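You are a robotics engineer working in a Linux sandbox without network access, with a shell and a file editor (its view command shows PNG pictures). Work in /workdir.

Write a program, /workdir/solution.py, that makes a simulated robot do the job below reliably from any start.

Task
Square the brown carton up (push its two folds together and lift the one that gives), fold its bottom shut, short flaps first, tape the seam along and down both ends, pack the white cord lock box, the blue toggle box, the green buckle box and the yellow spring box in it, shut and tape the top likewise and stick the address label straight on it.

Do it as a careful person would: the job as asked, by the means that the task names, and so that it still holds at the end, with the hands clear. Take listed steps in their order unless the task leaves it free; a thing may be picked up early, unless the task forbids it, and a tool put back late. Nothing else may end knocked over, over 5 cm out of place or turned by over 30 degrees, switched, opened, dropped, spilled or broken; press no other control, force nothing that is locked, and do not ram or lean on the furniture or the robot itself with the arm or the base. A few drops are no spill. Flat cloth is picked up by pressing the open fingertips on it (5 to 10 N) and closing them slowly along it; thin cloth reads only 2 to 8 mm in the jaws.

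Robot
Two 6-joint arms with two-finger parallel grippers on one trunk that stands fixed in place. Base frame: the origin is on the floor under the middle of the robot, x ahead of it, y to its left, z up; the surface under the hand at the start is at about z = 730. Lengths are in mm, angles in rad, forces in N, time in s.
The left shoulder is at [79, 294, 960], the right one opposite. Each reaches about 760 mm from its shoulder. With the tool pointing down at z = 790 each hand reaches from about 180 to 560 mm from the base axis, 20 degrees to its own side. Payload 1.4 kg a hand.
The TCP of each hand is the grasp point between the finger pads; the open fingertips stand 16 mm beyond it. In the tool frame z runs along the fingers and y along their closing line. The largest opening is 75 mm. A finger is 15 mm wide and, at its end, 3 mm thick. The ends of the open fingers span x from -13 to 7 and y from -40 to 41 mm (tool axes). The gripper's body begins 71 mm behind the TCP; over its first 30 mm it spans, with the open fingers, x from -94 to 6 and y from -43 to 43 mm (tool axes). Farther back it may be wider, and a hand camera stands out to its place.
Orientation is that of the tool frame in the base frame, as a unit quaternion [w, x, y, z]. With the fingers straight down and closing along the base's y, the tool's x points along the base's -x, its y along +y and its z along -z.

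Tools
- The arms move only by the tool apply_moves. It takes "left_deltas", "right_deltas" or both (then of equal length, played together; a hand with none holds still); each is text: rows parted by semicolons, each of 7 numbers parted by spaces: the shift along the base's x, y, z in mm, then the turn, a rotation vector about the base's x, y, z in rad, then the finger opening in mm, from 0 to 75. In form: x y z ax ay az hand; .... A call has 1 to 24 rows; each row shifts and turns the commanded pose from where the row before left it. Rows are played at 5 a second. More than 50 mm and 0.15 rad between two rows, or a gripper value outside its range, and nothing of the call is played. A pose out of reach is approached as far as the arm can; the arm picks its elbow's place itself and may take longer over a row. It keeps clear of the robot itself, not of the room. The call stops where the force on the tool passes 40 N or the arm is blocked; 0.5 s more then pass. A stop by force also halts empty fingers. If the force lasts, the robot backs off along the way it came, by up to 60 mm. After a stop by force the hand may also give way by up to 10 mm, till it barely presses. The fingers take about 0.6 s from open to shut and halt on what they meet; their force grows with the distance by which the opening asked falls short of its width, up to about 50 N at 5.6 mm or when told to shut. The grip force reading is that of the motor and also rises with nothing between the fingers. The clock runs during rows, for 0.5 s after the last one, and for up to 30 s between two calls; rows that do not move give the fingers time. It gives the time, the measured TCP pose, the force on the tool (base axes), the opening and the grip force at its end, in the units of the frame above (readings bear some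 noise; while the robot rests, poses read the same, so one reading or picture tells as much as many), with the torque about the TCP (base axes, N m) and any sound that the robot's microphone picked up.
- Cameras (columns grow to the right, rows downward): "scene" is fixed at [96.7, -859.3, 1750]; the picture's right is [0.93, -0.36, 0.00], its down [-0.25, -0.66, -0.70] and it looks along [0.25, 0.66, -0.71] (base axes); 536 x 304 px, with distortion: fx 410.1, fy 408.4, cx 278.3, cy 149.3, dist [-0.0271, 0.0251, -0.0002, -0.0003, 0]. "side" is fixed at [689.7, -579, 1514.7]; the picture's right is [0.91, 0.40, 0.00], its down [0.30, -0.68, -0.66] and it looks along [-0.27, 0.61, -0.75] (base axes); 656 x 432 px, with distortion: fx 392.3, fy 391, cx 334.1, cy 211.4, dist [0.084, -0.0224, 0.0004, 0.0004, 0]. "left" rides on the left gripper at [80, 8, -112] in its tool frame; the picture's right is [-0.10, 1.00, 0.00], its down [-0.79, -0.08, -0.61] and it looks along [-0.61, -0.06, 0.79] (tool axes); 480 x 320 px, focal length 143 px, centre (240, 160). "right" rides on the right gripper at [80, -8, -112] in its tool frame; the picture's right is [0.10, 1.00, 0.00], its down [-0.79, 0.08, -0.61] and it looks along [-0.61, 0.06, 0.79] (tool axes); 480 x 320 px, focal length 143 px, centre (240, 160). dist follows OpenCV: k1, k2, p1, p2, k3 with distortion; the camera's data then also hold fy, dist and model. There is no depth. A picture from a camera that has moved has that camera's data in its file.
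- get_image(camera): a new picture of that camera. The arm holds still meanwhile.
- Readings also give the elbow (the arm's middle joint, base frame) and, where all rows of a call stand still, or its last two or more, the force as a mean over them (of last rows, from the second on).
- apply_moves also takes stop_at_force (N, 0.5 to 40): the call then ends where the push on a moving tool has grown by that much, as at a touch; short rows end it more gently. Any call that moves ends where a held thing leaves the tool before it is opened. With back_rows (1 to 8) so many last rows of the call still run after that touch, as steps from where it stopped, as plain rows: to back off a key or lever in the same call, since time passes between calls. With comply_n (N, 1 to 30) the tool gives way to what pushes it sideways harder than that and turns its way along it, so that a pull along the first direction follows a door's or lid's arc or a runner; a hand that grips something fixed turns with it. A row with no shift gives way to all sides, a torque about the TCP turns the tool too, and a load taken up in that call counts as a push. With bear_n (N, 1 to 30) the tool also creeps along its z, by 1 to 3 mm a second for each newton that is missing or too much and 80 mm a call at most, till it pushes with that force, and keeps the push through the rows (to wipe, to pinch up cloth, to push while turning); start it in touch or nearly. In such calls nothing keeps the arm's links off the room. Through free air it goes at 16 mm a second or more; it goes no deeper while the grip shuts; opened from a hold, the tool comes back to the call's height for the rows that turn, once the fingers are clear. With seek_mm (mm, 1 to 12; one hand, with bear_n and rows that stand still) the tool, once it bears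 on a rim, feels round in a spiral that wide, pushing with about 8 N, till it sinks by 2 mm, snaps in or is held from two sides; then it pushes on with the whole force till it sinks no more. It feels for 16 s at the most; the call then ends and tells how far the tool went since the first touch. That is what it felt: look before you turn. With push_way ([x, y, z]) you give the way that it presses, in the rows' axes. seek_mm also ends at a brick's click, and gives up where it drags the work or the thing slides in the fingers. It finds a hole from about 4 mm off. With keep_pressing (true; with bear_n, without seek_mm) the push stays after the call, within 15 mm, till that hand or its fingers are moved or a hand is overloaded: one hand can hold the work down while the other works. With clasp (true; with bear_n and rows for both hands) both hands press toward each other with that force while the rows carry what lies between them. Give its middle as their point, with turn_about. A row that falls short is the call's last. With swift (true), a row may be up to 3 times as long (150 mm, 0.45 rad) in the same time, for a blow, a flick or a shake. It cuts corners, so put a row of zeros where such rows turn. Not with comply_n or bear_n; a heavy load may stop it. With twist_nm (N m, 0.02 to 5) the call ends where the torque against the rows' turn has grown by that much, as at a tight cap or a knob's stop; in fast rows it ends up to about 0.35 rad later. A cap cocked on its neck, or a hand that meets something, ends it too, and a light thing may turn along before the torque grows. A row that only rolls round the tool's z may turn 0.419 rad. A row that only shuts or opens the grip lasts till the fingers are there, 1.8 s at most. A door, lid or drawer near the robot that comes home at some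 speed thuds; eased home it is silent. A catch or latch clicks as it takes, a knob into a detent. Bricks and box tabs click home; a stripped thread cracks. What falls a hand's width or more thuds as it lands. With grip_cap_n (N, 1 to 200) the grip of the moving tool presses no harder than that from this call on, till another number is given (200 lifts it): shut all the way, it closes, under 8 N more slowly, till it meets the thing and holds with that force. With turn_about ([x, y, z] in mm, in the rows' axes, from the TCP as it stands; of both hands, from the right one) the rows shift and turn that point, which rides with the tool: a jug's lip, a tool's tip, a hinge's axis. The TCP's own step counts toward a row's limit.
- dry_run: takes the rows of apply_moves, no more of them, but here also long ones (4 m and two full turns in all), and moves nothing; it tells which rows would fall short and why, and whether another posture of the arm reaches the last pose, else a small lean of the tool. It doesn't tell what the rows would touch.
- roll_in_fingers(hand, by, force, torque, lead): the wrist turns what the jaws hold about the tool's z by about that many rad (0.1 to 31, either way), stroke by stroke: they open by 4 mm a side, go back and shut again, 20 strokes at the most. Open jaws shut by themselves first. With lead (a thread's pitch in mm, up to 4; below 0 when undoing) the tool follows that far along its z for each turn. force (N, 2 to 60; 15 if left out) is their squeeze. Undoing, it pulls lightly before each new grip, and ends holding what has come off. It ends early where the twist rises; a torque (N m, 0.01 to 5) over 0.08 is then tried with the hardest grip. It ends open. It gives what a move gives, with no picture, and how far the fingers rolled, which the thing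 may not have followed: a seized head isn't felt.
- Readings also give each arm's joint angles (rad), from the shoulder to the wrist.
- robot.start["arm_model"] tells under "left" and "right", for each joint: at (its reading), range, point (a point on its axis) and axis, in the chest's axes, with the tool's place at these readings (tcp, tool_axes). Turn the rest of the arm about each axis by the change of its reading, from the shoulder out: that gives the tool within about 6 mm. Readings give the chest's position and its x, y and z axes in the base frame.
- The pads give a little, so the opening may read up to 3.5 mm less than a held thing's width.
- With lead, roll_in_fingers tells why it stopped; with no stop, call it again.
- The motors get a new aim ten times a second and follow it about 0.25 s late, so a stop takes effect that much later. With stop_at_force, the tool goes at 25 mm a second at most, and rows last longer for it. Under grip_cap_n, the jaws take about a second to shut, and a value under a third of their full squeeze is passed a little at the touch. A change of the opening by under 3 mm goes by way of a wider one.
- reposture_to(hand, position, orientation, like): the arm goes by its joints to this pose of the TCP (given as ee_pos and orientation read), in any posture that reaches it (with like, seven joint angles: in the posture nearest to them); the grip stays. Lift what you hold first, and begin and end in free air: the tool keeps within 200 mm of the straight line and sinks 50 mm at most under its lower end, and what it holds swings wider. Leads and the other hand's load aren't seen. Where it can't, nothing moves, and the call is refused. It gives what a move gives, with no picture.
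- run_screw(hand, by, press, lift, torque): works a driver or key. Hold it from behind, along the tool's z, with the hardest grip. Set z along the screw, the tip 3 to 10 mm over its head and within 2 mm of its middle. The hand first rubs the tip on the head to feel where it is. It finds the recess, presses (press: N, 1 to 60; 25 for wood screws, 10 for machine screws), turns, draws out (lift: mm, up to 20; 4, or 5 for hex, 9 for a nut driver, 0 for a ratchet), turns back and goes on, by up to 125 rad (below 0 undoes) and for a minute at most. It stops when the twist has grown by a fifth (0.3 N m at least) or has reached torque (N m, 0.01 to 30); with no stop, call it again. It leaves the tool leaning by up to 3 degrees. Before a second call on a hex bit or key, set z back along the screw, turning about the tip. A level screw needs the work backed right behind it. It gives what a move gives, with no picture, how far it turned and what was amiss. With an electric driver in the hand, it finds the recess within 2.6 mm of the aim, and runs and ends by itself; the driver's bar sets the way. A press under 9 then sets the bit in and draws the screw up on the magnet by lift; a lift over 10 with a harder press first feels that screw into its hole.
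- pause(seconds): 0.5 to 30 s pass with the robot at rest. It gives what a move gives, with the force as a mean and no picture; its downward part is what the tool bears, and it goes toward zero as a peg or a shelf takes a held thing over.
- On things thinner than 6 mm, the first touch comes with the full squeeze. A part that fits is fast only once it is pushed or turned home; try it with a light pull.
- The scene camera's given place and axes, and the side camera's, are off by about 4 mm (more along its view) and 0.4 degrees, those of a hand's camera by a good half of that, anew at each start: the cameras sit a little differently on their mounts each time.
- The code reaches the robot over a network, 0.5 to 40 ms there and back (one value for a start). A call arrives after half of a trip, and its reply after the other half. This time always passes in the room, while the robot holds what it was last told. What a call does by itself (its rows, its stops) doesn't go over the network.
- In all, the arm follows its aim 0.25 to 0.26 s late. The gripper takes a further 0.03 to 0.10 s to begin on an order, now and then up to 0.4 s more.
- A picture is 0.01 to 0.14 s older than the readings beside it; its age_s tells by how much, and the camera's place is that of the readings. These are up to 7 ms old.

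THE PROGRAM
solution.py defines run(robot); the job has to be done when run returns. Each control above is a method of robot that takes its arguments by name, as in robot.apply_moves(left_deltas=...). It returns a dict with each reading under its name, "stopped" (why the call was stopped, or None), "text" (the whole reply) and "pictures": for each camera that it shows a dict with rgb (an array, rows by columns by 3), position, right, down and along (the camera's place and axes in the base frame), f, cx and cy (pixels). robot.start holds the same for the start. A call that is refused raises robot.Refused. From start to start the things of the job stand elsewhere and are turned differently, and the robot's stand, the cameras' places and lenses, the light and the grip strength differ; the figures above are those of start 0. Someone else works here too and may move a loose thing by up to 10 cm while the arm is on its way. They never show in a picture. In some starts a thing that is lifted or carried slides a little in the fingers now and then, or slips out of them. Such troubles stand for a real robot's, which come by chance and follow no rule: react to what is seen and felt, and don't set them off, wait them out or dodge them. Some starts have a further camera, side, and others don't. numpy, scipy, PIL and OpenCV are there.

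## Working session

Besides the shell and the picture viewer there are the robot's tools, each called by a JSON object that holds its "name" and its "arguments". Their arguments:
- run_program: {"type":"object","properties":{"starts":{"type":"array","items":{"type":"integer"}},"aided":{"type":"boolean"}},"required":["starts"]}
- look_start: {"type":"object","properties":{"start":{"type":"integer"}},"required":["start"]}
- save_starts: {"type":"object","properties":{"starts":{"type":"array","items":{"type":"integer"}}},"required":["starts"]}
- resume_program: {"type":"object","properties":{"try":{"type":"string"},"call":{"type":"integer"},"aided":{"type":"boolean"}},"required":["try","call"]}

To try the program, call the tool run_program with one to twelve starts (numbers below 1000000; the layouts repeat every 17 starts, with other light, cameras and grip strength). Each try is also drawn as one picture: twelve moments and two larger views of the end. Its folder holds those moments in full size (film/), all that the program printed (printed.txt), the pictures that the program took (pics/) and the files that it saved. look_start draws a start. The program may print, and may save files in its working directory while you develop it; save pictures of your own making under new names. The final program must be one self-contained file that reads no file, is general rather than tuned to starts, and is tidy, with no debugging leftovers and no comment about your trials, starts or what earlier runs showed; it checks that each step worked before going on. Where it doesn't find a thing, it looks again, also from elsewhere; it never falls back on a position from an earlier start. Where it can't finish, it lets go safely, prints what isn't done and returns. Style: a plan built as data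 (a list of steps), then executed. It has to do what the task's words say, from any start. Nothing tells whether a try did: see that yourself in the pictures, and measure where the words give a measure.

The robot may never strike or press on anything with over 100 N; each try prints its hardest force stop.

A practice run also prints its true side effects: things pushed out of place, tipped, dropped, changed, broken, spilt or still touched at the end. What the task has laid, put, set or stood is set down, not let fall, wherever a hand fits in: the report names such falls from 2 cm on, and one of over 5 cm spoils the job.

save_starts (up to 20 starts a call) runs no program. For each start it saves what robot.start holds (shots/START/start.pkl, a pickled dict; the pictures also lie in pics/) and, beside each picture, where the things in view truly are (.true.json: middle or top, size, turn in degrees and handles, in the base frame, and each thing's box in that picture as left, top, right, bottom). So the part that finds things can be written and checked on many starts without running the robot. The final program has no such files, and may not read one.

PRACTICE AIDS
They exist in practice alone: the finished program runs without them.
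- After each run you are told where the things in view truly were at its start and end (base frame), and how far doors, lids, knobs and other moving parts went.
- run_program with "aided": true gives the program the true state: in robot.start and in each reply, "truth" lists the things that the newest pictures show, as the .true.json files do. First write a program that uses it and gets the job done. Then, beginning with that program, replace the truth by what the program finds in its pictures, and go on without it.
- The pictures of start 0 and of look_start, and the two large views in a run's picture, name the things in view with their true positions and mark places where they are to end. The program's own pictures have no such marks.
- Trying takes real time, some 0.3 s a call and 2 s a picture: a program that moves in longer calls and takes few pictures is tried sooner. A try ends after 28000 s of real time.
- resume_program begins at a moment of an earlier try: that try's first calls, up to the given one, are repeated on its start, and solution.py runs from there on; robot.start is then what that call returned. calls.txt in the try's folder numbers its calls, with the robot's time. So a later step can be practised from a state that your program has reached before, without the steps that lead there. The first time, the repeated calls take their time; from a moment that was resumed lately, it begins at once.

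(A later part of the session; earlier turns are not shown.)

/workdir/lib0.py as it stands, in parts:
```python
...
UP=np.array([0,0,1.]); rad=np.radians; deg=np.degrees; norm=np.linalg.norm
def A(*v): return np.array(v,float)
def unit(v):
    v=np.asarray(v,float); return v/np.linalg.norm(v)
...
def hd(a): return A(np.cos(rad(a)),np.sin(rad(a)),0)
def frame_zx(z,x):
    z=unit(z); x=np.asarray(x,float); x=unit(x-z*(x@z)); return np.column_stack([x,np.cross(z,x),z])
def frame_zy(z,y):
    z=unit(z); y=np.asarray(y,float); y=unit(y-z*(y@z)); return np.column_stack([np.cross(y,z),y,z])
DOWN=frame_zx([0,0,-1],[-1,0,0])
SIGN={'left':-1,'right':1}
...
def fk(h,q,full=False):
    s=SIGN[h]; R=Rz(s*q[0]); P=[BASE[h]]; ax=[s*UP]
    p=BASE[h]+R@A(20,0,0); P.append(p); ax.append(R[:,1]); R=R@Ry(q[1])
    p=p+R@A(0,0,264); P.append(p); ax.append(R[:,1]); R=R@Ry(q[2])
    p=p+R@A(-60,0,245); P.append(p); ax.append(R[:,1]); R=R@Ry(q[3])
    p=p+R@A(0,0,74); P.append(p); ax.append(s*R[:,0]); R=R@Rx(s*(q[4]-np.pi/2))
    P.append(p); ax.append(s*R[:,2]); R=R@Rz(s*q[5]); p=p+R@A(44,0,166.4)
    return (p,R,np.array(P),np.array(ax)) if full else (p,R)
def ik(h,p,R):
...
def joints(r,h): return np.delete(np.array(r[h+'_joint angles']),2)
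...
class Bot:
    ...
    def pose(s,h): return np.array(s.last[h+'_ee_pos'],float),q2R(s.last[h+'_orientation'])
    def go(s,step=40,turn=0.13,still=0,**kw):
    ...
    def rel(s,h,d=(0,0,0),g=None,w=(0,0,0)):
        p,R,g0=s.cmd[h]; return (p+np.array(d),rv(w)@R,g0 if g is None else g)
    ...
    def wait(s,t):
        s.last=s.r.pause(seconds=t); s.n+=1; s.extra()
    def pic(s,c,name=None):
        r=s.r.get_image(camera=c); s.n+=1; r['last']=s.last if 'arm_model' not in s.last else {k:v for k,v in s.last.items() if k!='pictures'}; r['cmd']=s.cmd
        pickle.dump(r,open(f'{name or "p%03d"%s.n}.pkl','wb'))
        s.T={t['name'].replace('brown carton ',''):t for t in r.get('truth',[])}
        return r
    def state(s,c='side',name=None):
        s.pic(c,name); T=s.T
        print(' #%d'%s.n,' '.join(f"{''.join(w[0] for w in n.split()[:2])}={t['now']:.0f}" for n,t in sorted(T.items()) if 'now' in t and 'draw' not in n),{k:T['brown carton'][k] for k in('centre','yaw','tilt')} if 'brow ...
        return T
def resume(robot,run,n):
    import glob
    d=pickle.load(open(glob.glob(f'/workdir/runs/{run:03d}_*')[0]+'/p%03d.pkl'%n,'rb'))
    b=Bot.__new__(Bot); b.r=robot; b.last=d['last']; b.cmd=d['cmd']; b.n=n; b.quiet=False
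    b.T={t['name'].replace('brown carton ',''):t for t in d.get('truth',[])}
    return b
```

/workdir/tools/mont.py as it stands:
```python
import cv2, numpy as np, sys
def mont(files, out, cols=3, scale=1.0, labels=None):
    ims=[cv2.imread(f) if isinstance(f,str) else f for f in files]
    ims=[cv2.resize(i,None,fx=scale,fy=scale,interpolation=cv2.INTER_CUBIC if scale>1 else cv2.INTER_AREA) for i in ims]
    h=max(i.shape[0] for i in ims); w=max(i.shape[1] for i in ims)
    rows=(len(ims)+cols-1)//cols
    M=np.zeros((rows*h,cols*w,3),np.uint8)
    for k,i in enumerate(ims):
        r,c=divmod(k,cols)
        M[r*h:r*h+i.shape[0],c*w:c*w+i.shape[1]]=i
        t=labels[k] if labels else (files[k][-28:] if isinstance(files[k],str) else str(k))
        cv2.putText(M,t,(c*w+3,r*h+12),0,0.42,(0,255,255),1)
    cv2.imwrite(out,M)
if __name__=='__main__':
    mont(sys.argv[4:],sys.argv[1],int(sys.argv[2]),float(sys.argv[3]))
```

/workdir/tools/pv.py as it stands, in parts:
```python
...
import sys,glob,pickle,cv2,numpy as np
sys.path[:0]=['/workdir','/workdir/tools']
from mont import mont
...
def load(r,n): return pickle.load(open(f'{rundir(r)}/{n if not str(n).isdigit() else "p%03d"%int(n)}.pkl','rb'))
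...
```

{"name": "run_program", "arguments": {"starts": [1], "aided": true}}

```text
start 1: the program ran to its end; ended at 96 s after 77 calls; force stops 0; side effects: none; picture: runs/009_start1/film.png
truly, at the start (base frame, mm): white cord lock box middle [693.0, 300.0, 748.0], turned -23.0 degrees; brown carton inside top [458.0, 123.0, 808.0], turned -90.0 degrees; blue toggle box middle [652.0, 437.0, 748.0], turned -132.0 degrees; green buckle box middle [469.0, 429.0, 748.0], turned -12.0 degrees; yellow spring box middle [538.0, 504.0, 748.0], turned -176.0 degrees; address label middle [693.0, -257.0, 805.0], turned -90.0 degrees; brown carton back bottom flap middle [414.0, -27.0, 741.0], turned to 0.0 degrees (shut 90.0, open 0.0); brown carton front bottom flap middle [414.0, 123.0, 732.0], turned to 0.0 degrees (shut 90.0, open 0.0); brown carton back wall middle [498.0, -27.0, 741.0], turned to 178.0 degrees (shut 90.0, open 0.0); brown carton left bottom flap middle [418.0, 158.0, 738.0], turned to 0.0 degrees (shut 90.0, open 0.0); brown carton left wall middle [498.0, 158.0, 738.0], turned to 2.0 degrees (shut 90.0, open 0.0); brown carton back top flap middle [582.0, -27.0, 741.0], turned to 0.0 degrees (shut 90.0, open 0.0); brown carton left top flap middle [578.0, 158.0, 738.0], turned to 0.0 degrees (shut 90.0, open 0.0); brown carton front top flap middle [582.0, 123.0, 732.0], turned to 0.0 degrees (shut 90.0, open 0.0)
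truly, at the end (base frame, mm): white cord lock box middle [693.0, 300.0, 748.0], turned -23.0 degrees; brown carton inside top [446.0, 216.0, 808.0], turned -87.0 degrees; blue toggle box middle [652.0, 437.0, 748.0], turned -132.0 degrees; green buckle box middle [469.0, 429.0, 748.0], turned -12.0 degrees; yellow spring box middle [538.0, 504.0, 748.0], turned -176.0 degrees; address label middle [693.0, -257.0, 805.0], turned -90.0 degrees; brown carton left wall middle [484.0, 253.0, 738.0], turned to 2.0 degrees (shut 90.0, open 0.0); brown carton left top flap middle [564.0, 257.0, 738.0], turned to 0.0 degrees (shut 90.0, open 0.0); brown carton front top flap middle [570.0, 222.0, 732.0], turned to 0.1 degrees (shut 90.0, open 0.0); brown carton left bottom flap middle [404.0, 249.0, 738.0], turned to 0.0 degrees (shut 90.0, open 0.0); brown carton front bottom flap middle [402.0, 214.0, 732.0], turned to 0.2 degrees (shut 90.0, open 0.0); red tape gun middle [526.0, -357.0, 759.0], turned 0.0 degrees; brown carton back wall middle [493.0, 68.0, 741.0], turned to 178.0 degrees (shut 90.0, open 0.0); brown carton right wall middle [495.0, 33.0, 734.0], turned to 2.0 degrees (shut 90.0, open 0.0); brown carton back top flap middle [577.0, 72.0, 741.0], turned to 0.1 degrees (shut 90.0, open 0.0); brown carton right top flap middle [575.0, 37.0, 734.0], turned to 0.0 degrees (shut 90.0, open 0.0)
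truly, parts that move: brown carton back bottom flap turns from 90 (shut) to 0 (open) degrees: 0 at the start, 0 to 0.1 on the way, 0.1 at the end; brown carton front bottom flap turns from 90 (shut) to 0 (open) degrees: 0 at the start, 0 to 0.2 on the way, 0.2 at the end; brown carton back wall turns from 90 (shut) to 0 (open) degrees: 178 at the start, 178 to 178 on the way, 178 at the end; brown carton left bottom flap turns from 90 (shut) to 0 (open) degrees: 0 at the start, 0 to 0 on the way, 0 at the end; brown carton left wall turns from 90 (shut) to 0 (open) degrees: 2 at the start, 2 to 2 on the way, 2 at the end; brown carton back top flap turns from 90 (shut) to 0 (open) degrees: 0 at the start, 0 to 0.1 on the way, 0.1 at the end; brown carton left top flap turns from 90 (shut) to 0 (open) degrees: 0 at the start, 0 to 0 on the way, 0 at the end; brown carton front top flap turns from 90 (shut) to 0 (open) degrees: 0 at the start, 0 to 0.1 on the way, 0.1 at the end
0 0 0 0 touch 745.6 746.4 push [502.6 227.  748.4] [ 504.9 -132.1  749.3] [-1.8, -8.0, -0.1]
UNREACH right 0 4 4 [498.  -92.  801.4] [0.41 1.28 0.51 1.35 1.57 0.41] -0.01
   lift [501.8 225.  748.6] [ 501.6 -132.   789.2] [1.0, -6.8, -1.5]
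 #7 bb=0 bt=0 bw=178 fb=-0 ft=0 lb=0 lt=0 lw=2 
45 45 0 6 touch 743.9 747.4 push [511.6 244.3 745. ] [ 501.6 -139.   747.7] [-2.5, -12.1, 6.9]
   lift [511.2 240.5 745.1] [ 507.4 -140.6  784.2] [-0.2, -10.5, 0.8]
 #18 bb=0 bt=0 bw=178 fb=0 ft=0 lb=0 lt=0 lw=2 
45 45 4 6 touch 743.9 747.5 push [514.9 241.5 745. ] [ 510.6 -141.3  747.8] [-2.3, -13.2, 7.1]
   lift [514.8 240.1 745.2] [ 517.6 -140.9  784.3] [-1.5, -9.7, 0.6]
 #29 bb=0 bt=0 bw=178 fb=0 ft=0 lb=0 lt=0 lw=2 
UNREACH right 0 4 7 [500.45 -89.22 730.76] [0.41 1.46 0.43 1.32 1.73 0.42] -0.02
30 -10 0 0 touch 745.7 745.2 push [512.4 238.9 746.6] [ 515.8 -135.9  745.1] [0.2, -3.4, 1.1]
UNREACH right 0 1 4 [500.45 -89.22 785.76] [0.46 1.53 0.24 1.45 1.73 0.47] -0.08
   lift [512.3 239.  746.3] [ 505.9 -136.5  754.3] [0.2, -3.0, -1.1]
 #40 bb=0 bt=0 bw=178 fb=0 ft=0 lb=0 lt=0 lw=2 
UNREACH right 0 1 4 [500.45 -89.22 735.76] [0.46 1.47 0.24 1.51 1.73 0.47] -0.09
UNREACH right 0 1 2 [ 500.02 -159.22  735.76] [0.4  1.41 0.52 1.28 1.73 0.41] -0.0
45 30 0 9 touch 743.4 748.4 push [508.8 243.5 744.7] [ 507.9 -142.3  751.8] [-1.5, -3.4, -1.0]
   lift [508.7 243.3 744.7] [ 507.5 -139.7  795.9] [-1.1, -2.4, 0.0]
 #51 bb=0 bt=0 bw=178 fb=0 ft=0 lb=0 lt=0 lw=2 
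UNREACH right 0 2 7 [505.18 -89.14 745.8 ] [0.38 1.4  0.5  1.3  1.73 0.36] -0.01
-10 -10 0 0 touch 744.6 745.8 push [504.2 223.2 746.7] [ 518.  -137.   748.5] [0.0, -4.7, 0.6]
UNREACH right 0 1 4 [505.18 -89.14 800.8 ] [0.46 1.5  0.24 1.47 1.73 0.44] -0.11
   lift [504.1 223.3 746.8] [ 518.2 -136.9  748.5] [0.9, -3.9, -0.5]
 #62 bb=0 bt=0 bw=178 fb=0 ft=0 lb=0 lt=0 lw=2 
UNREACH right 0 1 4 [505.18 -89.14 750.8 ] [0.46 1.45 0.24 1.53 1.73 0.44] -0.12
UNREACH right 0 1 2 [ 506.93 -159.12  750.8 ] [0.4  1.52 0.24 1.45 1.73 0.38] -0.03
-10 30 0 4 touch 751.2 748.7 push [506.4 200.7 754.6] [ 519.3 -105.5  749. ] [-1.4, -0.1, 0.7]
   lift [506.1 200.  754.9] [ 519.5 -104.5  794.1] [-1.2, -0.9, -0.4]
 #73 bb=0 bt=0 bw=178 fb=0 ft=0 lb=0 lt=0 lw=2
```

```bash
cd /workdir; cat > solution.py <<'EOF'
import sys,os
sys.path.insert(0,'/workdir')
from lib0 import *
def run(robot):
    b=Bot(robot); b.quiet=True
    T={t['name'].replace('brown carton ',''):t for t in robot.start['truth']}
    tip=lambda p,R,g=0:(p-R[:,2]*16,R,g)
    ex=A(1,0,0); ey=A(0,1,0); lf=A(498,233,730); rf=lf-ey*370
    def view(h,P,az,dist,tilt=40,z=45):
        R=frame_zx(hd(az)*np.sin(rad(tilt))-UP*np.cos(rad(tilt)),-hd(az))
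        cam=P-hd(az)*dist+UP*z; p=cam-R@A(80,-8*SIGN[h],-112); p[2]=max(p[2],762)
        b.go(**{h:[(p+UP*40,R,75),(p,R,75)]}); b.pic(h); print(b.n)
        b.go(**{h:b.rel(h,UP*40)})
    view('right',rf-ex*45,50,60,48)
    view('right',rf-ex*120,10,50,48)
    view('left',lf-ex*45,-50,60,48)
    view('left',lf-ex*120,-10,50,48)
    view('left',lf-ex*120-ey*185,-10,50,48)
    b.go(left=(A(350,300,900),DOWN,75))
    R=frame_zx(ex-UP,-ex); b.quiet=False
    P=rf+ey*110-ex*122
    b.go(right=tip(P-ex*20+UP*30,R),still=2)
    b.go(right=tip(P-ex*20-UP*20,R),stop_at_force=4)
    b.go(right=b.rel('right',ex*5+UP*8))
    b.go(right=b.rel('right',ex*25),step=10)
    b.state(); b.pic('right')
    b.go(right=b.rel('right',ex*8+UP*30),step=10)
    b.state(); b.pic('right')
EOF
```

```text
(no output)
```

{"name": "run_program", "arguments": {"starts": [1], "aided": true}}

```text
start 1: the program ran to its end; ended at 24 s after 25 calls; force stops 0; side effects: none; picture: runs/010_start1/film.png
truly, at the start (base frame, mm): white cord lock box middle [693.0, 300.0, 748.0], turned -23.0 degrees; brown carton inside top [458.0, 123.0, 808.0], turned -90.0 degrees; blue toggle box middle [652.0, 437.0, 748.0], turned -132.0 degrees; green buckle box middle [469.0, 429.0, 748.0], turned -12.0 degrees; yellow spring box middle [538.0, 504.0, 748.0], turned -176.0 degrees; address label middle [693.0, -257.0, 805.0], turned -90.0 degrees; brown carton back bottom flap middle [414.0, -27.0, 741.0], turned to 0.0 degrees (shut 90.0, open 0.0); brown carton front bottom flap middle [414.0, 123.0, 732.0], turned to 0.0 degrees (shut 90.0, open 0.0); brown carton back wall middle [498.0, -27.0, 741.0], turned to 178.0 degrees (shut 90.0, open 0.0); brown carton left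 bottom flap middle [418.0, 158.0, 738.0], turned to 0.0 degrees (shut 90.0, open 0.0); brown carton left wall middle [498.0, 158.0, 738.0], turned to 2.0 degrees (shut 90.0, open 0.0); brown carton back top flap middle [582.0, -27.0, 741.0], turned to 0.0 degrees (shut 90.0, open 0.0); brown carton left top flap middle [578.0, 158.0, 738.0], turned to 0.0 degrees (shut 90.0, open 0.0); brown carton front top flap middle [582.0, 123.0, 732.0], turned to 0.0 degrees (shut 90.0, open 0.0)
truly, at the end (base frame, mm): brown carton middle [502.0, 123.0, 732.0], turned -89.0 degrees; white cord lock box middle [693.0, 300.0, 748.0], turned -23.0 degrees; brown carton inside top [462.0, 123.0, 808.0], turned -89.0 degrees; blue toggle box middle [652.0, 437.0, 748.0], turned -132.0 degrees; green buckle box middle [469.0, 429.0, 748.0], turned -12.0 degrees; yellow spring box middle [538.0, 504.0, 748.0], turned -176.0 degrees; address label middle [693.0, -257.0, 805.0], turned -90.0 degrees; brown carton back bottom flap middle [420.0, -28.0, 741.0], turned to 0.1 degrees (shut 90.0, open 0.0); brown carton right bottom flap middle [425.0, -63.0, 734.0], turned to 0.0 degrees (shut 90.0, open 0.0); brown carton back wall middle [504.0, -27.0, 741.0], turned to 178.0 degrees (shut 90.0, open 0.0); brown carton front bottom flap middle [418.0, 122.0, 732.0], turned to 0.1 degrees (shut 90.0, open 0.0); brown carton left bottom flap middle [421.0, 157.0, 738.0], turned to -0.1 degrees (shut 90.0, open 0.0); brown carton back top flap middle [588.0, -25.0, 741.0], turned to 0.0 degrees (shut 90.0, open 0.0); brown carton left wall middle [501.0, 158.0, 738.0], turned to 2.0 degrees (shut 90.0, open 0.0); brown carton front top flap middle [586.0, 124.0, 732.0], turned to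 0.0 degrees (shut 90.0, open 0.0); brown carton left top flap middle [581.0, 160.0, 738.0], turned to -0.0 degrees (shut 90.0, open 0.0)
truly, parts that move: brown carton back bottom flap turns from 90 (shut) to 0 (open) degrees: 0 at the start, 0 to 0.1 on the way, 0.1 at the end; brown carton front bottom flap turns from 90 (shut) to 0 (open) degrees: 0 at the start, 0 to 0.1 on the way, 0.1 at the end; brown carton back wall turns from 90 (shut) to 0 (open) degrees: 178 at the start, 178 to 178 on the way, 178 at the end; brown carton left bottom flap turns from 90 (shut) to 0 (open) degrees: 0 at the start, -0.1 to 0 on the way, -0.1 at the end; brown carton left wall turns from 90 (shut) to 0 (open) degrees: 2 at the start, 2 to 2 on the way, 2 at the end; brown carton back top flap turns from 90 (shut) to 0 (open) degrees: 0 at the start, 0 to 0 on the way, 0 at the end; brown carton left top flap turns from 90 (shut) to 0 (open) degrees: 0 at the start, 0 to 0 on the way, -0 at the end; brown carton front top flap turns from 90 (shut) to 0 (open) degrees: 0 at the start, 0 to 0 on the way, 0 at the end
2
5
8
11
14
 #17 t18.6 r p [345.  -27.4 772.5] err [ 0.3 -0.4  1.2] [0.3 0.3 0.5] F [0.3, -1.2, -0.4] gap 0.2
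  !! stopped in row 2 (right hand): TOUCH; line
 #18 t20.8 r p [345.  -28.7 744.6] err [ 0.3 -1.7  0. ] [-0.1  0.3  0.1] F [-1.9, 0.0, 2.5] gap 0.2
 #19 t21.5 r p [346.1 -31.1 745.3] err [-3.6 -4.1 -7.3] [-0.6  0.5 -0.1] F [-0.1, -0.1, -1.3] gap 0.2
 #20 t22.6 r p [374.6 -26.6 755.6] err [-0.1  0.4  3. ] [ 0.4 -0.4 -0.2] F [-0.3, -0.4, 0.6] gap 0.2
 #21 bb=0 bt=0 bw=178 fb=0 ft=0 lb=-0 lt=-0 lw=2 rb=0 {'centre': [502.0, 123.0, 732.0], 'yaw': -89.0, 'tilt': 0}
 #23 t24.0 r p [380.3 -29.1 776. ] err [-2.4 -2.1 -6.6] [-0.3  0.2 -0.4] F [-0.5, -0.2, -1.6] gap 0.2
 #24 bb=0 bt=0 bw=178 fb=0 ft=0 lb=-0 lt=-0 lw=2 rb=0 {'centre': [502.0, 123.0, 732.0], 'yaw': -89.0, 'tilt': 0}
```

```bash
cd /workdir; python3 - <<'EOF'
import sys
sys.path.insert(0,'tools')
from pv import *
ims=[]
for n in (2,5,8,11,14,22):
    (k,c),=load(10,n)['pictures'].items(); ims.append(c['rgb'][:150,60:420][::-1,::-1,::-1].copy())
mont(ims,'v/m.png',2,2.4)
EOF
```

```text
(no output)
```

View /workdir/v/m.png

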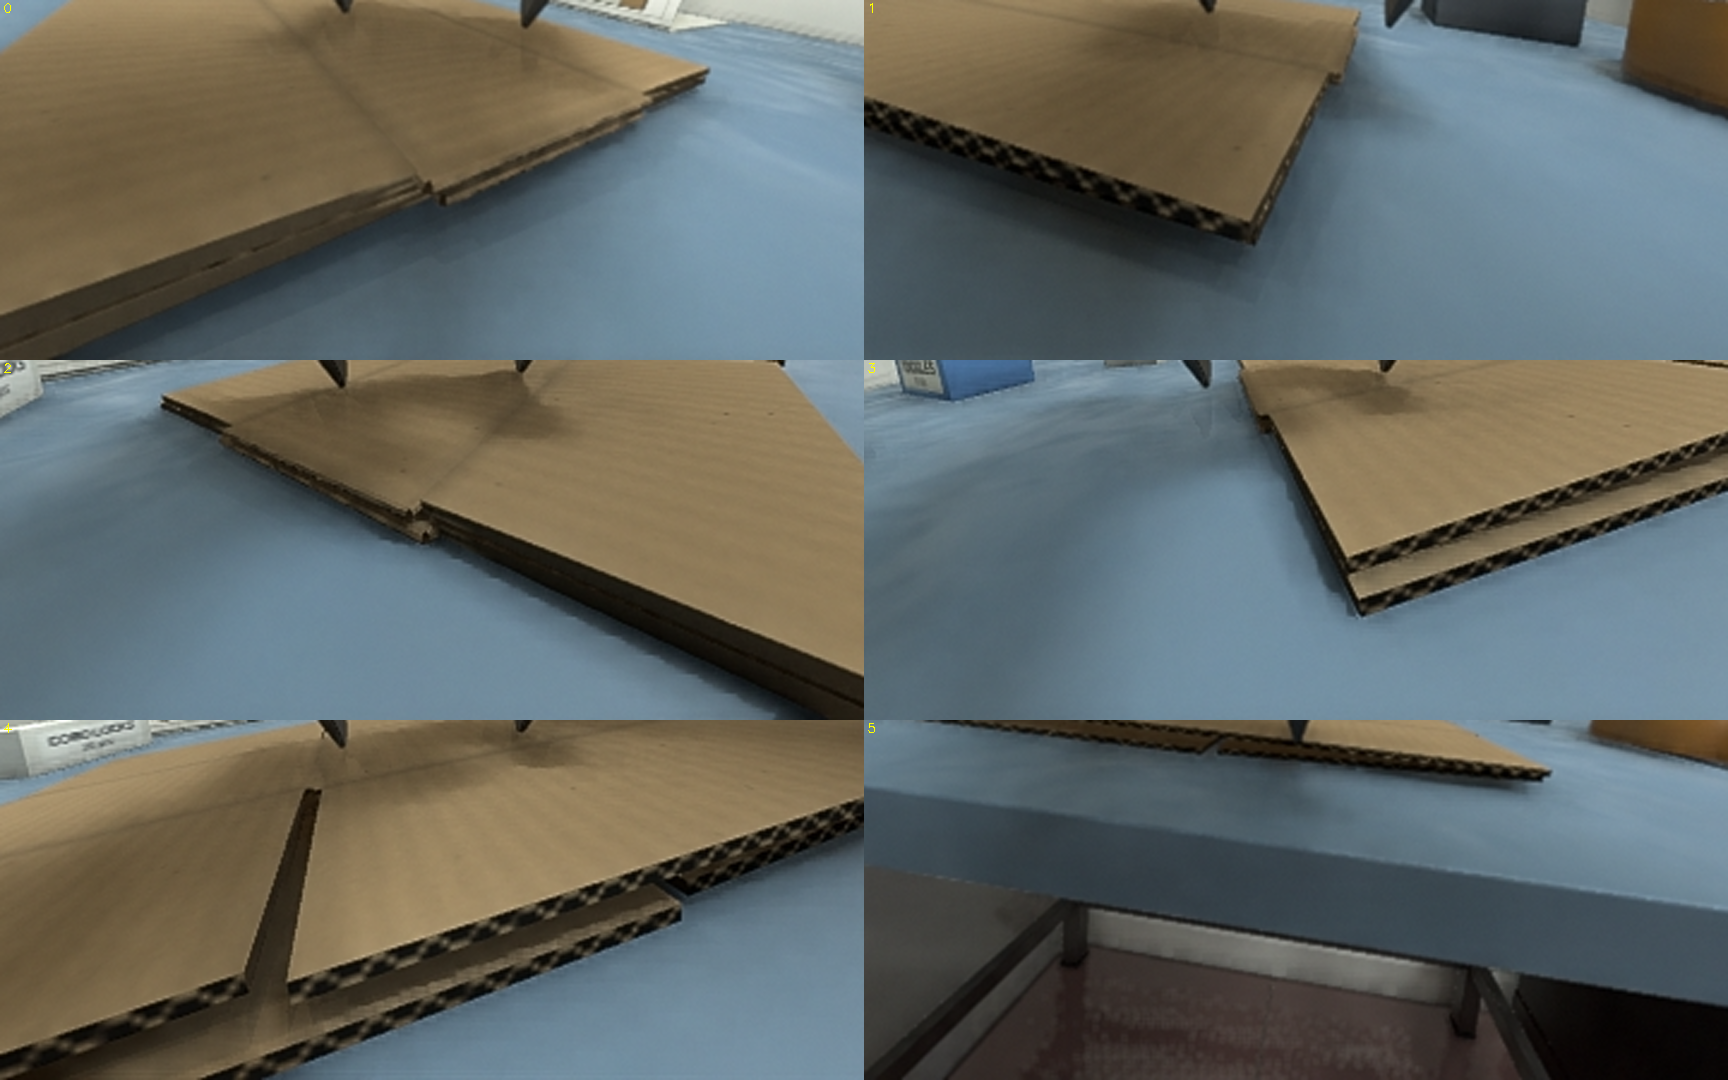

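```bash
cd /workdir; cat >> lib0.py <<'EOF'
def jac(h,q):
    p,R,P,ax=fk(h,q,True); return np.vstack([np.cross(ax,p-P).T/1000,ax.T])
EOF
python3 - <<'EOF'
import sys
sys.path.insert(0,'tools')
from pv import *
for r,ns in ((7,(5,9,11,15,17)),(8,(13,17,21,27)),(9,(7,18))):
  for n in ns:
    d=load(r,n)
    for h in ('right','left'):
        if h=='left' and r!=8: continue
        q=joints(d['last'],h); qc,_=ik(h,*d['cmd'][h][:2]); tau=-jac(h,q).T@np.r_[d['last'][h+'_wrist_force'],d['last'][h+'_moment']]
        print(r,n,h[0],'dq',np.round((qc-q)*1000),'tau',tau,'K',np.round(tau/(qc-q)))
EOF
```

```text
7 5 r dq [  2.   3.   5.   2. -12.  -1.] tau [-0.05  0.31  0.25  0.07  0.1  -0.08] K [-27. 120.  55.  35.  -8.  78.]
7 9 r dq [ 35.  10.  -2. -24. -29.   5.] tau [ 3.2   1.48  0.49 -0.24 -0.39  0.12] K [  92.  156. -298.   10.   13.   22.]
7 11 r dq [ 51.   9.  -1. -43. -34.  10.] tau [ 3.97  2.42  0.54 -0.65 -0.31  0.14] K [  78.  256. -994.   15.    9.   14.]
7 15 r dq [  50.  -19.   -7.  -12. -110.   33.] tau [ 3.91 -0.34 -0.1   0.07 -1.26  0.35] K [79. 18. 14. -5. 11. 11.]
7 17 r dq [  53.  -15.  -13.  -13. -122.   34.] tau [ 4.29 -0.27 -0.1   0.05 -1.33  0.42] K [81. 18.  8. -4. 11. 12.]
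8 13 r dq [ 62.  12.  -2. -63. -68.  22.] tau [ 4.72  2.04  0.38 -0.62 -0.7   0.24] K [  77.  168. -173.   10.   10.   11.]
8 13 l dq [ 38.  -7.  24. -29. -20.  16.] tau [ 3.11  2.45  1.55  0.22 -0.29  0.1 ] K [  82. -367.   64.   -7.   15.    6.]
8 17 r dq [  84.   17.   -9.  -93. -114.   39.] tau [ 6.78  2.27  0.12 -0.94 -1.26  0.45] K [ 81. 136. -14.  10.  11.  12.]
8 17 l dq [ 70.   5.  34. -35. -69.  35.] tau [ 5.    2.67  1.52  0.11 -0.87  0.3 ] K [ 72. 580.  45.  -3.  13.   9.]
8 21 r dq [ 104.   22.  -19. -119. -165.   57.] tau [ 8.04  2.29 -0.42 -1.48 -1.64  0.6 ] K [ 77. 107.  22.  12.  10.  10.]
8 21 l dq [  99.   19.   37.  -57. -128.   54.] tau [ 7.54  3.67  1.69 -0.25 -1.53  0.46] K [ 76. 191.  46.   4.  12.   8.]
8 27 r dq [ 129.   26.  -24. -178. -246.   87.] tau [ 9.44  1.4  -1.54 -2.21 -2.5   0.88] K [73. 54. 64. 12. 10. 10.]
8 27 l dq [ 140.   40.   42.  -79. -218.   77.] tau [10.81  4.59  2.44  0.   -2.63  0.73] K [ 77. 115.  58.  -0.  12.   9.]
9 7 r dq [  42.  -28.    0.  -29. -101.   27.] tau [ 3.22 -0.94 -0.67 -0.29 -1.15  0.24] K [   76.    34. -5856.    10.    11.     9.]
9 18 r dq [  53.  -15.  -12.   22. -130.   -5.] tau [ 4.63  0.12 -0.25 -0.29 -1.25  0.38] K [ 88.  -8.  21. -13.  10. -75.]
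```

```bash
cd /workdir
cat >> lib0.py <<'EOF'
K=A(80,80,80,10,10,10)
def loaded(h,p,R,g,F,M=(0,0,0),at=16):
    q,_=ik(h,p,R); F=np.array(F,float); arm=R[:,2]*at if np.isscalar(at) else at
    return (*fk(h,q+jac(h,q).T@np.r_[F,np.array(M)+np.cross(arm/1000,F)]/K),g)
EOF
cat > solution.py <<'EOF'
import sys,os
sys.path.insert(0,'/workdir')
from lib0 import *
def run(robot):
    b=Bot(robot); b.quiet=True
    T={t['name'].replace('brown carton ',''):t for t in robot.start['truth']}
    tip=lambda p,R,g=0:(p-R[:,2]*16,R,g)
    ex=unit(A(*T['left top flap']['centre'])-T['left bottom flap']['centre']); ey=np.cross(UP,ex)
    lf=A(*T['left wall']['centre'])+ey*75; lf[2]=730; rf=lf-ey*370
    RL=frame_zy(-UP-ey*np.tan(rad(5)),ey); RR=frame_zy(-UP+ey*np.tan(rad(5)),ey)
    b.go(left=tip(lf+ey*15+UP*30,RL),right=tip(rf-ey*15+UP*30,RR),still=2)
    b.go(left=tip(lf+ey*15-UP*15,RL),stop_at_force=4)
    b.go(right=tip(rf-ey*15-UP*15,RR),stop_at_force=4)
    pl=b.pose('left')[0]-ey*12; pr=b.pose('right')[0]+ey*12
    for F,dz in [(10,0),(10,15),(15,15),(20,15),(25,15),(30,15),(30,40),(34,70),(34,110)]:
        b.go(left=loaded('left',pl-ey*F*.5,RL,0,-ey*F-UP*2),right=loaded('right',pr+ey*(F*.5+dz*dz/740)+UP*dz,RR,0,ey*F-UP*F*dz/370+UP),step=15)
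        print(F,dz,b.pose('left')[0],b.pose('right')[0],b.last['right_wrist_force'],deg(np.arcsin(b.pose('left')[1][1,2])).round(),deg(np.arcsin(b.pose('right')[1][1,2])).round())
        T=b.state()
        if T['left wall']['now']>4: break
EOF
```

```text
(no output)
```

{"name": "run_program", "arguments": {"starts": [4], "aided": true}}

```text
start 4: the program ran to its end; ended at 15 s after 15 calls; force stops 0; side effects: pk carton left is still touched; pk carton right is still touched; pk carton back is still touched; picture: runs/011_start4/film.png
truly, at the start (base frame, mm): white cord lock box middle [525.0, 378.0, 748.0], turned 149.0 degrees; brown carton inside top [408.0, 23.0, 808.0], turned -90.0 degrees; blue toggle box middle [325.0, 371.0, 748.0], turned -108.0 degrees; green buckle box middle [616.0, 167.0, 748.0], turned -173.0 degrees; yellow spring box middle [493.0, 209.0, 748.0], turned 143.0 degrees; address label middle [643.0, -357.0, 805.0], turned -90.0 degrees; brown carton back bottom flap middle [364.0, -127.0, 741.0], turned to 0.0 degrees (shut 90.0, open 0.0); brown carton left bottom flap middle [368.0, 58.0, 738.0], turned to 0.0 degrees (shut 90.0, open 0.0); brown carton front bottom flap middle [364.0, 23.0, 732.0], turned to 0.0 degrees (shut 90.0, open 0.0); brown carton right bottom flap middle [368.0, -162.0, 734.0], turned to -0.0 degrees (shut 90.0, open 0.0); brown carton left wall middle [448.0, 58.0, 738.0], turned to 2.0 degrees (shut 90.0, open 0.0); brown carton back wall middle [448.0, -127.0, 741.0], turned to 178.0 degrees (shut 90.0, open 0.0); brown carton right wall middle [448.0, -162.0, 734.0], turned to 2.0 degrees (shut 90.0, open 0.0); brown carton left top flap middle [528.0,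 58.0, 738.0], turned to 0.0 degrees (shut 90.0, open 0.0); brown carton front top flap middle [532.0, 23.0, 732.0], turned to 0.0 degrees (shut 90.0, open 0.0); brown carton back top flap middle [532.0, -127.0, 741.0], turned to 0.0 degrees (shut 90.0, open 0.0)
truly, at the end (base frame, mm): white cord lock box middle [525.0, 378.0, 748.0], turned 149.0 degrees; brown carton inside top [410.0, 27.0, 808.0], turned -89.0 degrees; blue toggle box middle [325.0, 371.0, 748.0], turned -108.0 degrees; green buckle box middle [616.0, 167.0, 748.0], turned -173.0 degrees; yellow spring box middle [493.0, 209.0, 748.0], turned 143.0 degrees; address label middle [643.0, -357.0, 805.0], turned -90.0 degrees; brown carton left wall middle [449.0, 63.0, 743.0], turned to 6.0 degrees (shut 90.0, open 0.0); brown carton right wall middle [453.0, -157.0, 740.0], turned to 6.0 degrees (shut 90.0, open 0.0); brown carton left top flap middle [529.0, 65.0, 743.0], turned to 0.0 degrees (shut 90.0, open 0.0); brown carton back wall middle [452.0, -121.0, 751.0], turned to 174.0 degrees (shut 90.0, open 0.0); brown carton right bottom flap middle [373.0, -158.0, 740.0], turned to -0.0 degrees (shut 90.0, open 0.0); brown carton left bottom flap middle [369.0, 62.0, 743.0], turned to 0.0 degrees (shut 90.0, open 0.0); brown carton front top flap middle [534.0, 29.0, 732.0], turned to 0.0 degrees (shut 90.0, open 0.0); brown carton back top flap middle [536.0, -120.0, 751.0], turned to 0.0 degrees (shut 90.0, open 0.0); brown carton back bottom flap middle [369.0, -123.0, 751.0], turned to 0.0 degrees (shut 90.0, open 0.0); brown carton front bottom flap middle [366.0, 26.0, 732.0], turned to 0.0 degrees (shut 90.0, open 0.0)
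truly, parts that move: brown carton back bottom flap turns from 90 (shut) to 0 (open) degrees: 0 at the start, 0 to 0 on the way, 0 at the end; brown carton left bottom flap turns from 90 (shut) to 0 (open) degrees: 0 at the start, 0 to 0 on the way, 0 at the end; brown carton front bottom flap turns from 90 (shut) to 0 (open) degrees: 0 at the start, 0 to 0 on the way, 0 at the end; brown carton right bottom flap turns from 90 (shut) to 0 (open) degrees: -0 at the start, -0 to -0 on the way, -0 at the end; brown carton left wall turns from 90 (shut) to 0 (open) degrees: 2 at the start, 2 to 6 on the way, 6 at the end; brown carton back wall turns from 90 (shut) to 0 (open) degrees: 178 at the start, 174 to 178 on the way, 174 at the end; brown carton right wall turns from 90 (shut) to 0 (open) degrees: 2 at the start, 2 to 6 on the way, 6 at the end; brown carton left top flap turns from 90 (shut) to 0 (open) degrees: 0 at the start, 0 to 0 on the way, 0 at the end
  !! stopped in row 2 (left hand): TOUCH; line
  !! stopped in row 2 (right hand): TOUCH; line
10 0 [453.7 133.7 750.1] [ 457.4 -232.   751. ] [-0.8, -10.0, -0.6] -7.0 7.0
 #5 bb=0 bt=0 bw=178 fb=0 ft=0 lb=0 lt=0 lw=2 rb=-0 
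10 15 [453.7 133.9 750.1] [ 454.9 -232.   753.8] [-0.1, -10.2, -0.9] -7.0 7.0
 #7 bb=0 bt=0 bw=178 fb=0 ft=0 lb=0 lt=0 lw=2 rb=-0 
15 15 [454.  131.8 750.7] [ 455.1 -230.2  755.3] [0.1, -15.4, 0.0] -7.0 7.0
 #9 bb=0 bt=0 bw=178 fb=0 ft=0 lb=0 lt=0 lw=2 rb=-0 
20 15 [453.6 130.  750.6] [ 455.5 -228.4  757. ] [1.2, -20.3, 0.2] -7.0 7.0
 #11 bb=0 bt=0 bw=178 fb=0 ft=0 lb=0 lt=0 lw=2 rb=-0 
25 15 [453.8 127.9 751. ] [ 455.4 -226.4  757.5] [1.3, -26.0, 0.5] -7.0 7.0
 #13 bb=0 bt=0 bw=178 fb=0 ft=0 lb=0 lt=0 lw=2 rb=-0 
30 15 [453.7 125.8 751.1] [ 455.5 -224.3  758.7] [-0.9, -31.9, 0.2] -7.0 8.0
 #15 bb=0 bt=0 bw=174 fb=0 ft=0 lb=0 lt=0 lw=6 rb=-0
```

```bash
cd /workdir; cat > solution.py <<'EOF'
import sys,os
sys.path.insert(0,'/workdir')
from lib0 import *
def run(robot):
    b=resume(robot,11,15); b.quiet=True; ey=A(0,1,0)
    tip=lambda p,R,g=0:(p-R[:,2]*16,R,g)
    lf=A(450,136,731)
    def at(th,F):
        RL=frame_zy(-UP-ey*np.tan(rad(np.clip(th-48,5,60))),ey); RR=frame_zy(-UP+ey*np.tan(rad(np.clip(th-65,5,50))),ey)
        f=lf-ey*(220+150*np.cos(rad(th)))+UP*(150*np.sin(rad(th))); u=unit(lf-f)
        s=min(th/3,15)
        return dict(left=loaded('left',*tip(lf+ey*(3-F*.45),RL),-ey*F*u[1]-UP*1),right=loaded('right',*tip(f-ey*(3-F*.45)+RR[:,2]*(4+s),RR),u*F+UP*.5))
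    for th,F in [(12,16),(20,10),(30,7),(45,5),(60,4),(75,3),(90,3)]:
        b.go(**at(th,F),step=15)
        print(th,F,b.pose('left')[0],b.pose('right')[0],b.last['right_wrist_force'])
        T=b.state()
    b.go(right=b.rel('right',-ey*90),step=10)
    b.state(); b.wait(5); b.state()
EOF
```

```text
(no output)
```

{"name": "resume_program", "arguments": {"try": "011_start4", "call": 15, "aided": true}}

```text
start 4: the program ran to its end; ended at 31 s after 18 calls; force stops 0; side effects: pk carton right is still touched; pk carton left is still touched; pk springs is still touched; picture: runs/012_start4/film.png
truly, at the start (base frame, mm): white cord lock box middle [525.0, 378.0, 748.0], turned 149.0 degrees; brown carton inside top [408.0, 23.0, 808.0], turned -90.0 degrees; blue toggle box middle [325.0, 371.0, 748.0], turned -108.0 degrees; green buckle box middle [616.0, 167.0, 748.0], turned -173.0 degrees; yellow spring box middle [493.0, 209.0, 748.0], turned 143.0 degrees; address label middle [643.0, -357.0, 805.0], turned -90.0 degrees; brown carton back bottom flap middle [364.0, -127.0, 741.0], turned to 0.0 degrees (shut 90.0, open 0.0); brown carton left bottom flap middle [368.0, 58.0, 738.0], turned to 0.0 degrees (shut 90.0, open 0.0); brown carton front bottom flap middle [364.0, 23.0, 732.0], turned to 0.0 degrees (shut 90.0, open 0.0); brown carton right bottom flap middle [368.0, -162.0, 734.0], turned to -0.0 degrees (shut 90.0, open 0.0); brown carton left wall middle [448.0, 58.0, 738.0], turned to 2.0 degrees (shut 90.0, open 0.0); brown carton back wall middle [448.0, -127.0, 741.0], turned to 178.0 degrees (shut 90.0, open 0.0); brown carton right wall middle [448.0, -162.0, 734.0], turned to 2.0 degrees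 (shut 90.0, open 0.0); brown carton left top flap middle [528.0, 58.0, 738.0], turned to 0.0 degrees (shut 90.0, open 0.0); brown carton front top flap middle [532.0, 23.0, 732.0], turned to 0.0 degrees (shut 90.0, open 0.0); brown carton back top flap middle [532.0, -127.0, 741.0], turned to 0.0 degrees (shut 90.0, open 0.0)
truly, at the end (base frame, mm): brown carton middle [454.0, 24.0, 743.0], turned -88.0 degrees; white cord lock box middle [525.0, 378.0, 748.0], turned 149.0 degrees; brown carton inside top [409.0, 24.0, 817.0], turned -88.0 degrees; blue toggle box middle [325.0, 371.0, 748.0], turned -108.0 degrees; green buckle box middle [616.0, 167.0, 748.0], turned -173.0 degrees; yellow spring box middle [495.0, 209.0, 748.0], turned 144.0 degrees; address label middle [643.0, -357.0, 805.0], turned -90.0 degrees; brown carton right wall middle [453.0, -123.0, 813.0], turned to 60.4 degrees (shut 90.0, open 0.0); brown carton left wall middle [447.0, 100.0, 809.0], turned to 60.4 degrees (shut 90.0, open 0.0); brown carton left top flap middle [526.0, 102.0, 815.0], turned to 0.0 degrees (shut 90.0, open 0.0); brown carton right top flap middle [533.0, -121.0, 818.0], turned to -0.0 degrees (shut 90.0, open 0.0); brown carton right bottom flap middle [373.0, -125.0, 807.0], turned to -0.0 degrees (shut 90.0, open 0.0); brown carton left bottom flap middle [367.0, 98.0, 803.0], turned to 0.0 degrees (shut 90.0, open 0.0); brown carton back wall middle [446.0, -47.0, 879.0], turned to 119.6 degrees (shut 90.0, open 0.0); brown carton back top flap middle [529.0, -44.0, 885.0], turned to 0.0 degrees (shut 90.0, open 0.0); brown carton front top flap middle [537.0, 26.0, 749.0], turned to 0.0 degrees (shut 90.0, open 0.0)
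truly, parts that move: brown carton back bottom flap turns from 90 (shut) to 0 (open) degrees: 0 at the start, 0 to 0 on the way, 0 at the end; brown carton left bottom flap turns from 90 (shut) to 0 (open) degrees: 0 at the start, 0 to 0 on the way, 0 at the end; brown carton front bottom flap turns from 90 (shut) to 0 (open) degrees: 0 at the start, 0 to 0.1 on the way, 0.1 at the end; brown carton right bottom flap turns from 90 (shut) to 0 (open) degrees: -0 at the start, -0 to -0 on the way, -0 at the end; brown carton left wall turns from 90 (shut) to 0 (open) degrees: 2 at the start, 2 to 98.2 on the way, 60.4 at the end; brown carton back wall turns from 90 (shut) to 0 (open) degrees: 178 at the start, 81.8 to 178 on the way, 119.6 at the end; brown carton right wall turns from 90 (shut) to 0 (open) degrees: 2 at the start, 2 to 98.2 on the way, 60.4 at the end; brown carton left top flap turns from 90 (shut) to 0 (open) degrees: 0 at the start, 0 to 0 on the way, 0 at the end
12 16 [454.1 131.8 750.6] [ 456.5 -228.3  764.8] [0.8, -18.3, 0.8]
 #17 bb=0 bt=0 bw=171 fb=0 ft=0 lb=0 lt=0 lw=9 rb=-0 rt=-0 
20 10 [454.  134.3 750.1] [ 455.1 -227.2  779.9] [0.6, -13.1, 1.0]
 #19 bb=0 bt=0 bw=166 fb=0 ft=0 lb=0 lt=0 lw=14 rb=-0 rt=-0 
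30 7 [454.2 136.6 750.2] [ 452.1 -224.5  798.5] [-0.8, -8.1, 0.3]
 #21 bb=0 bt=0 bw=165 fb=0 ft=0 lb=0 lt=0 lw=15 rb=-0 rt=-0 
45 5 [453.8 145.4 749.6] [ 452.2 -211.6  822.8] [1.6, -9.2, -0.2]
 #23 bb=0 bt=0 bw=165 ft=0 lb=0 lt=0 lw=15 rb=-0 rt=-0 rw=15 
60 4 [452.7 158.  749.4] [ 452.  -192.7  849.8] [-0.4, -9.9, 1.0]
 #25 bt=0 bw=164 fb=0 ft=0 lb=0 lt=0 lw=16 rb=-0 rt=-0 rw=16 
75 3 [452.8 158.5 751.2] [ 452.8 -142.5  876.9] [0.2, -5.2, 5.2]
 #27 bb=0 bt=0 bw=117 ft=0 lb=0 lt=0 lw=63 rb=-0 rt=-0 rw=63 
90 3 [454.6 146.9 755.2] [455.7 -84.8 876.2] [2.0, -0.5, 0.5]
 #29 bb=0 bt=0 bw=82 ft=0 lb=0 lt=0 lw=98 rb=-0 rt=-0 rw=98 
 #31 bb=0 bt=0 bw=120 fb=0 ft=0 lb=0 lt=0 lw=60 rb=-0 rt=-0 
 #33 bb=0 bt=0 bw=120 fb=0 ft=0 lb=0 lt=0 lw=60 rb=-0 rt=-0
```

```bash
cd /workdir; python3 tools/pv.py 12 4 400 280 450,-30,800 19 21 23 25 27 29 31 33; python3 - <<'EOF'
import sys
sys.path.insert(0,'/workdir/tools')
from pv import *
for n in (17,19,21,23,25,27,29,31):
    T={t['name'].replace('brown carton ',''):t for t in load(12,n)['truth']}
    print(n,T['front top flap']['centre'],T['front top flap']['axis'],T['left wall']['axis'],load(12,n)['last']['left_wrist_force'])
EOF
```

```text
17 [534.0, 29.0, 732.0] [0.02, -1.0, 0.0] [-1.0, -0.02, 0.0] [2.3, 15.5, 3.2]
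19 [533.0, 29.0, 732.0] [0.01, -1.0, 0.0] [-1.0, -0.01, 0.0] [2.1, 9.2, 4.8]
21 [532.0, 29.0, 737.0] [0.0, -1.0, 0.05] [-1.0, 0.0, 0.0] [1.9, 6.0, 4.3]
23 [532.0, 38.0, 744.0] [0.0, -0.99, 0.11] [-1.0, 0.0, 0.0] [1.2, 7.2, 3.0]
25 [531.0, 51.0, 752.0] [0.01, -0.98, 0.18] [-1.0, -0.01, 0.0] [0.8, 5.7, 4.2]
27 [531.0, 44.0, 734.0] [0.01, -1.0, -0.02] [-1.0, -0.01, 0.0] [-0.2, 5.6, 6.2]
29 [534.0, 27.0, 738.0] [0.02, -1.0, -0.05] [-1.0, -0.02, 0.0] [-0.8, 0.7, 1.2]
31 [537.0, 27.0, 750.0] [0.03, -1.0, 0.02] [-1.0, -0.03, -0.08] [-1.3, 0.5, 2.3]
```

View /workdir/v/m.png

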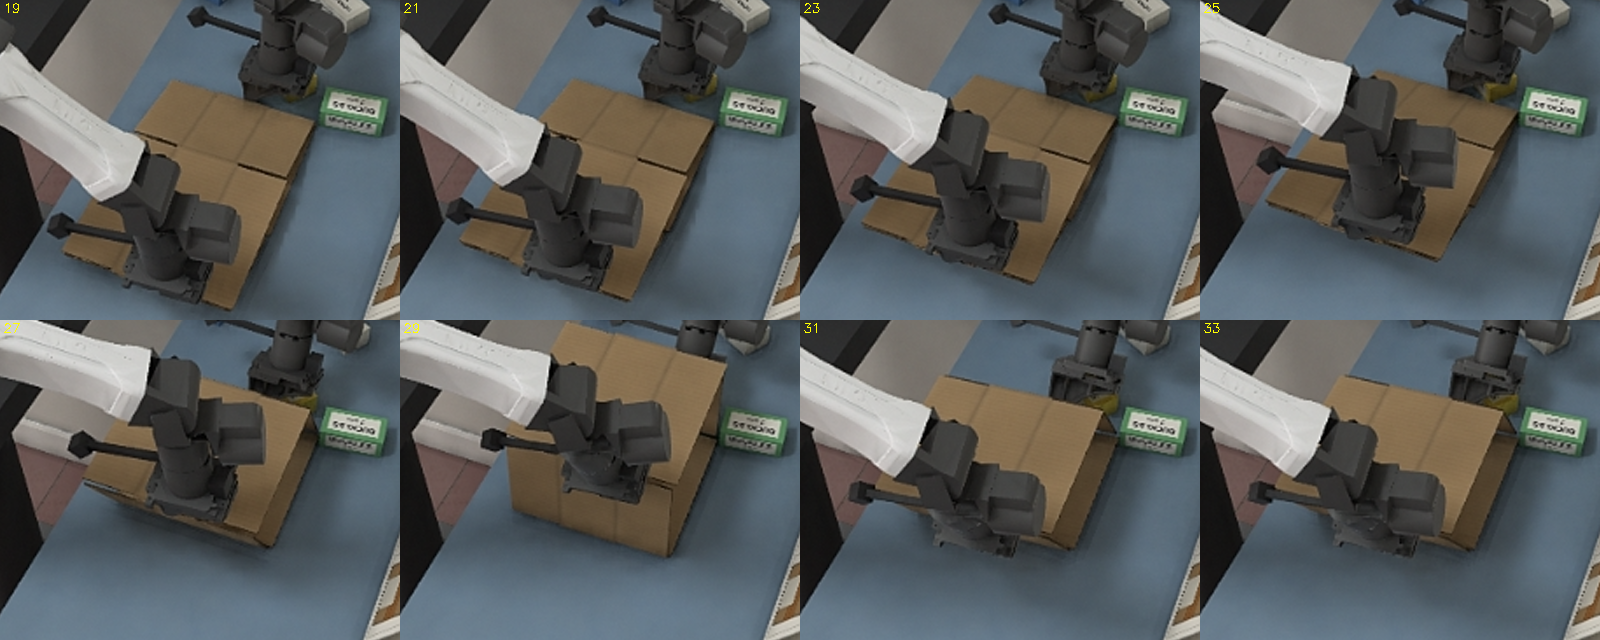

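```bash
cd /workdir
cat > solution.py <<'EOF'
import sys,os
sys.path.insert(0,'/workdir')
from lib0 import *
def run(robot):
    b=resume(robot,12,29); b.quiet=True; ey=A(0,1,0); ex=A(1,0,0)
    tip=lambda p,R,g=0:(p-R[:,2]*16,R,g)
    b.go(right=b.rel('right',-ey*170-UP*20),step=10)
    b.go(left=b.rel('left',ey*20+UP*60))
    T=b.state(); b.wait(10); T=b.state()
    c=A(*T['front top flap']['centre'])-ex*84
    RL=frame_zy(ex*1.1-UP,ey)
    b.go(left=[tip(c-ex*150+ey*150+UP*90,RL),tip(c-ex*150+UP*40,RL),tip(c-ex*85+UP*25,RL)])
    b.go(left=tip(c-ex*85-UP*20,RL),stop_at_force=4)
    b.go(left=loaded('left',*b.pose('left'),0,-UP*8))
    T=b.state()
    k=c-ey*110
    def at(th,off=0):
        RR=frame_zy(-UP+ey*np.tan(rad(35)),ey)
        u=-ey*np.cos(rad(th))+UP*np.sin(rad(th)); n=np.cross(ex,u)
        return tip(k+u*125+n*off,RR)
    th0=max(T['left wall']['now']-15,15)
    for top in (110,130,150):
        b.go(right=[at(t) for t in np.linspace(th0,top,10)],step=25)
        print(top,b.last['right_wrist_force']); b.state()
        b.go(right=[at(t) for t in np.linspace(top,th0,10)],step=25)
        b.state()
    b.wait(20); b.state()
EOF
```

```text
(no output)
```

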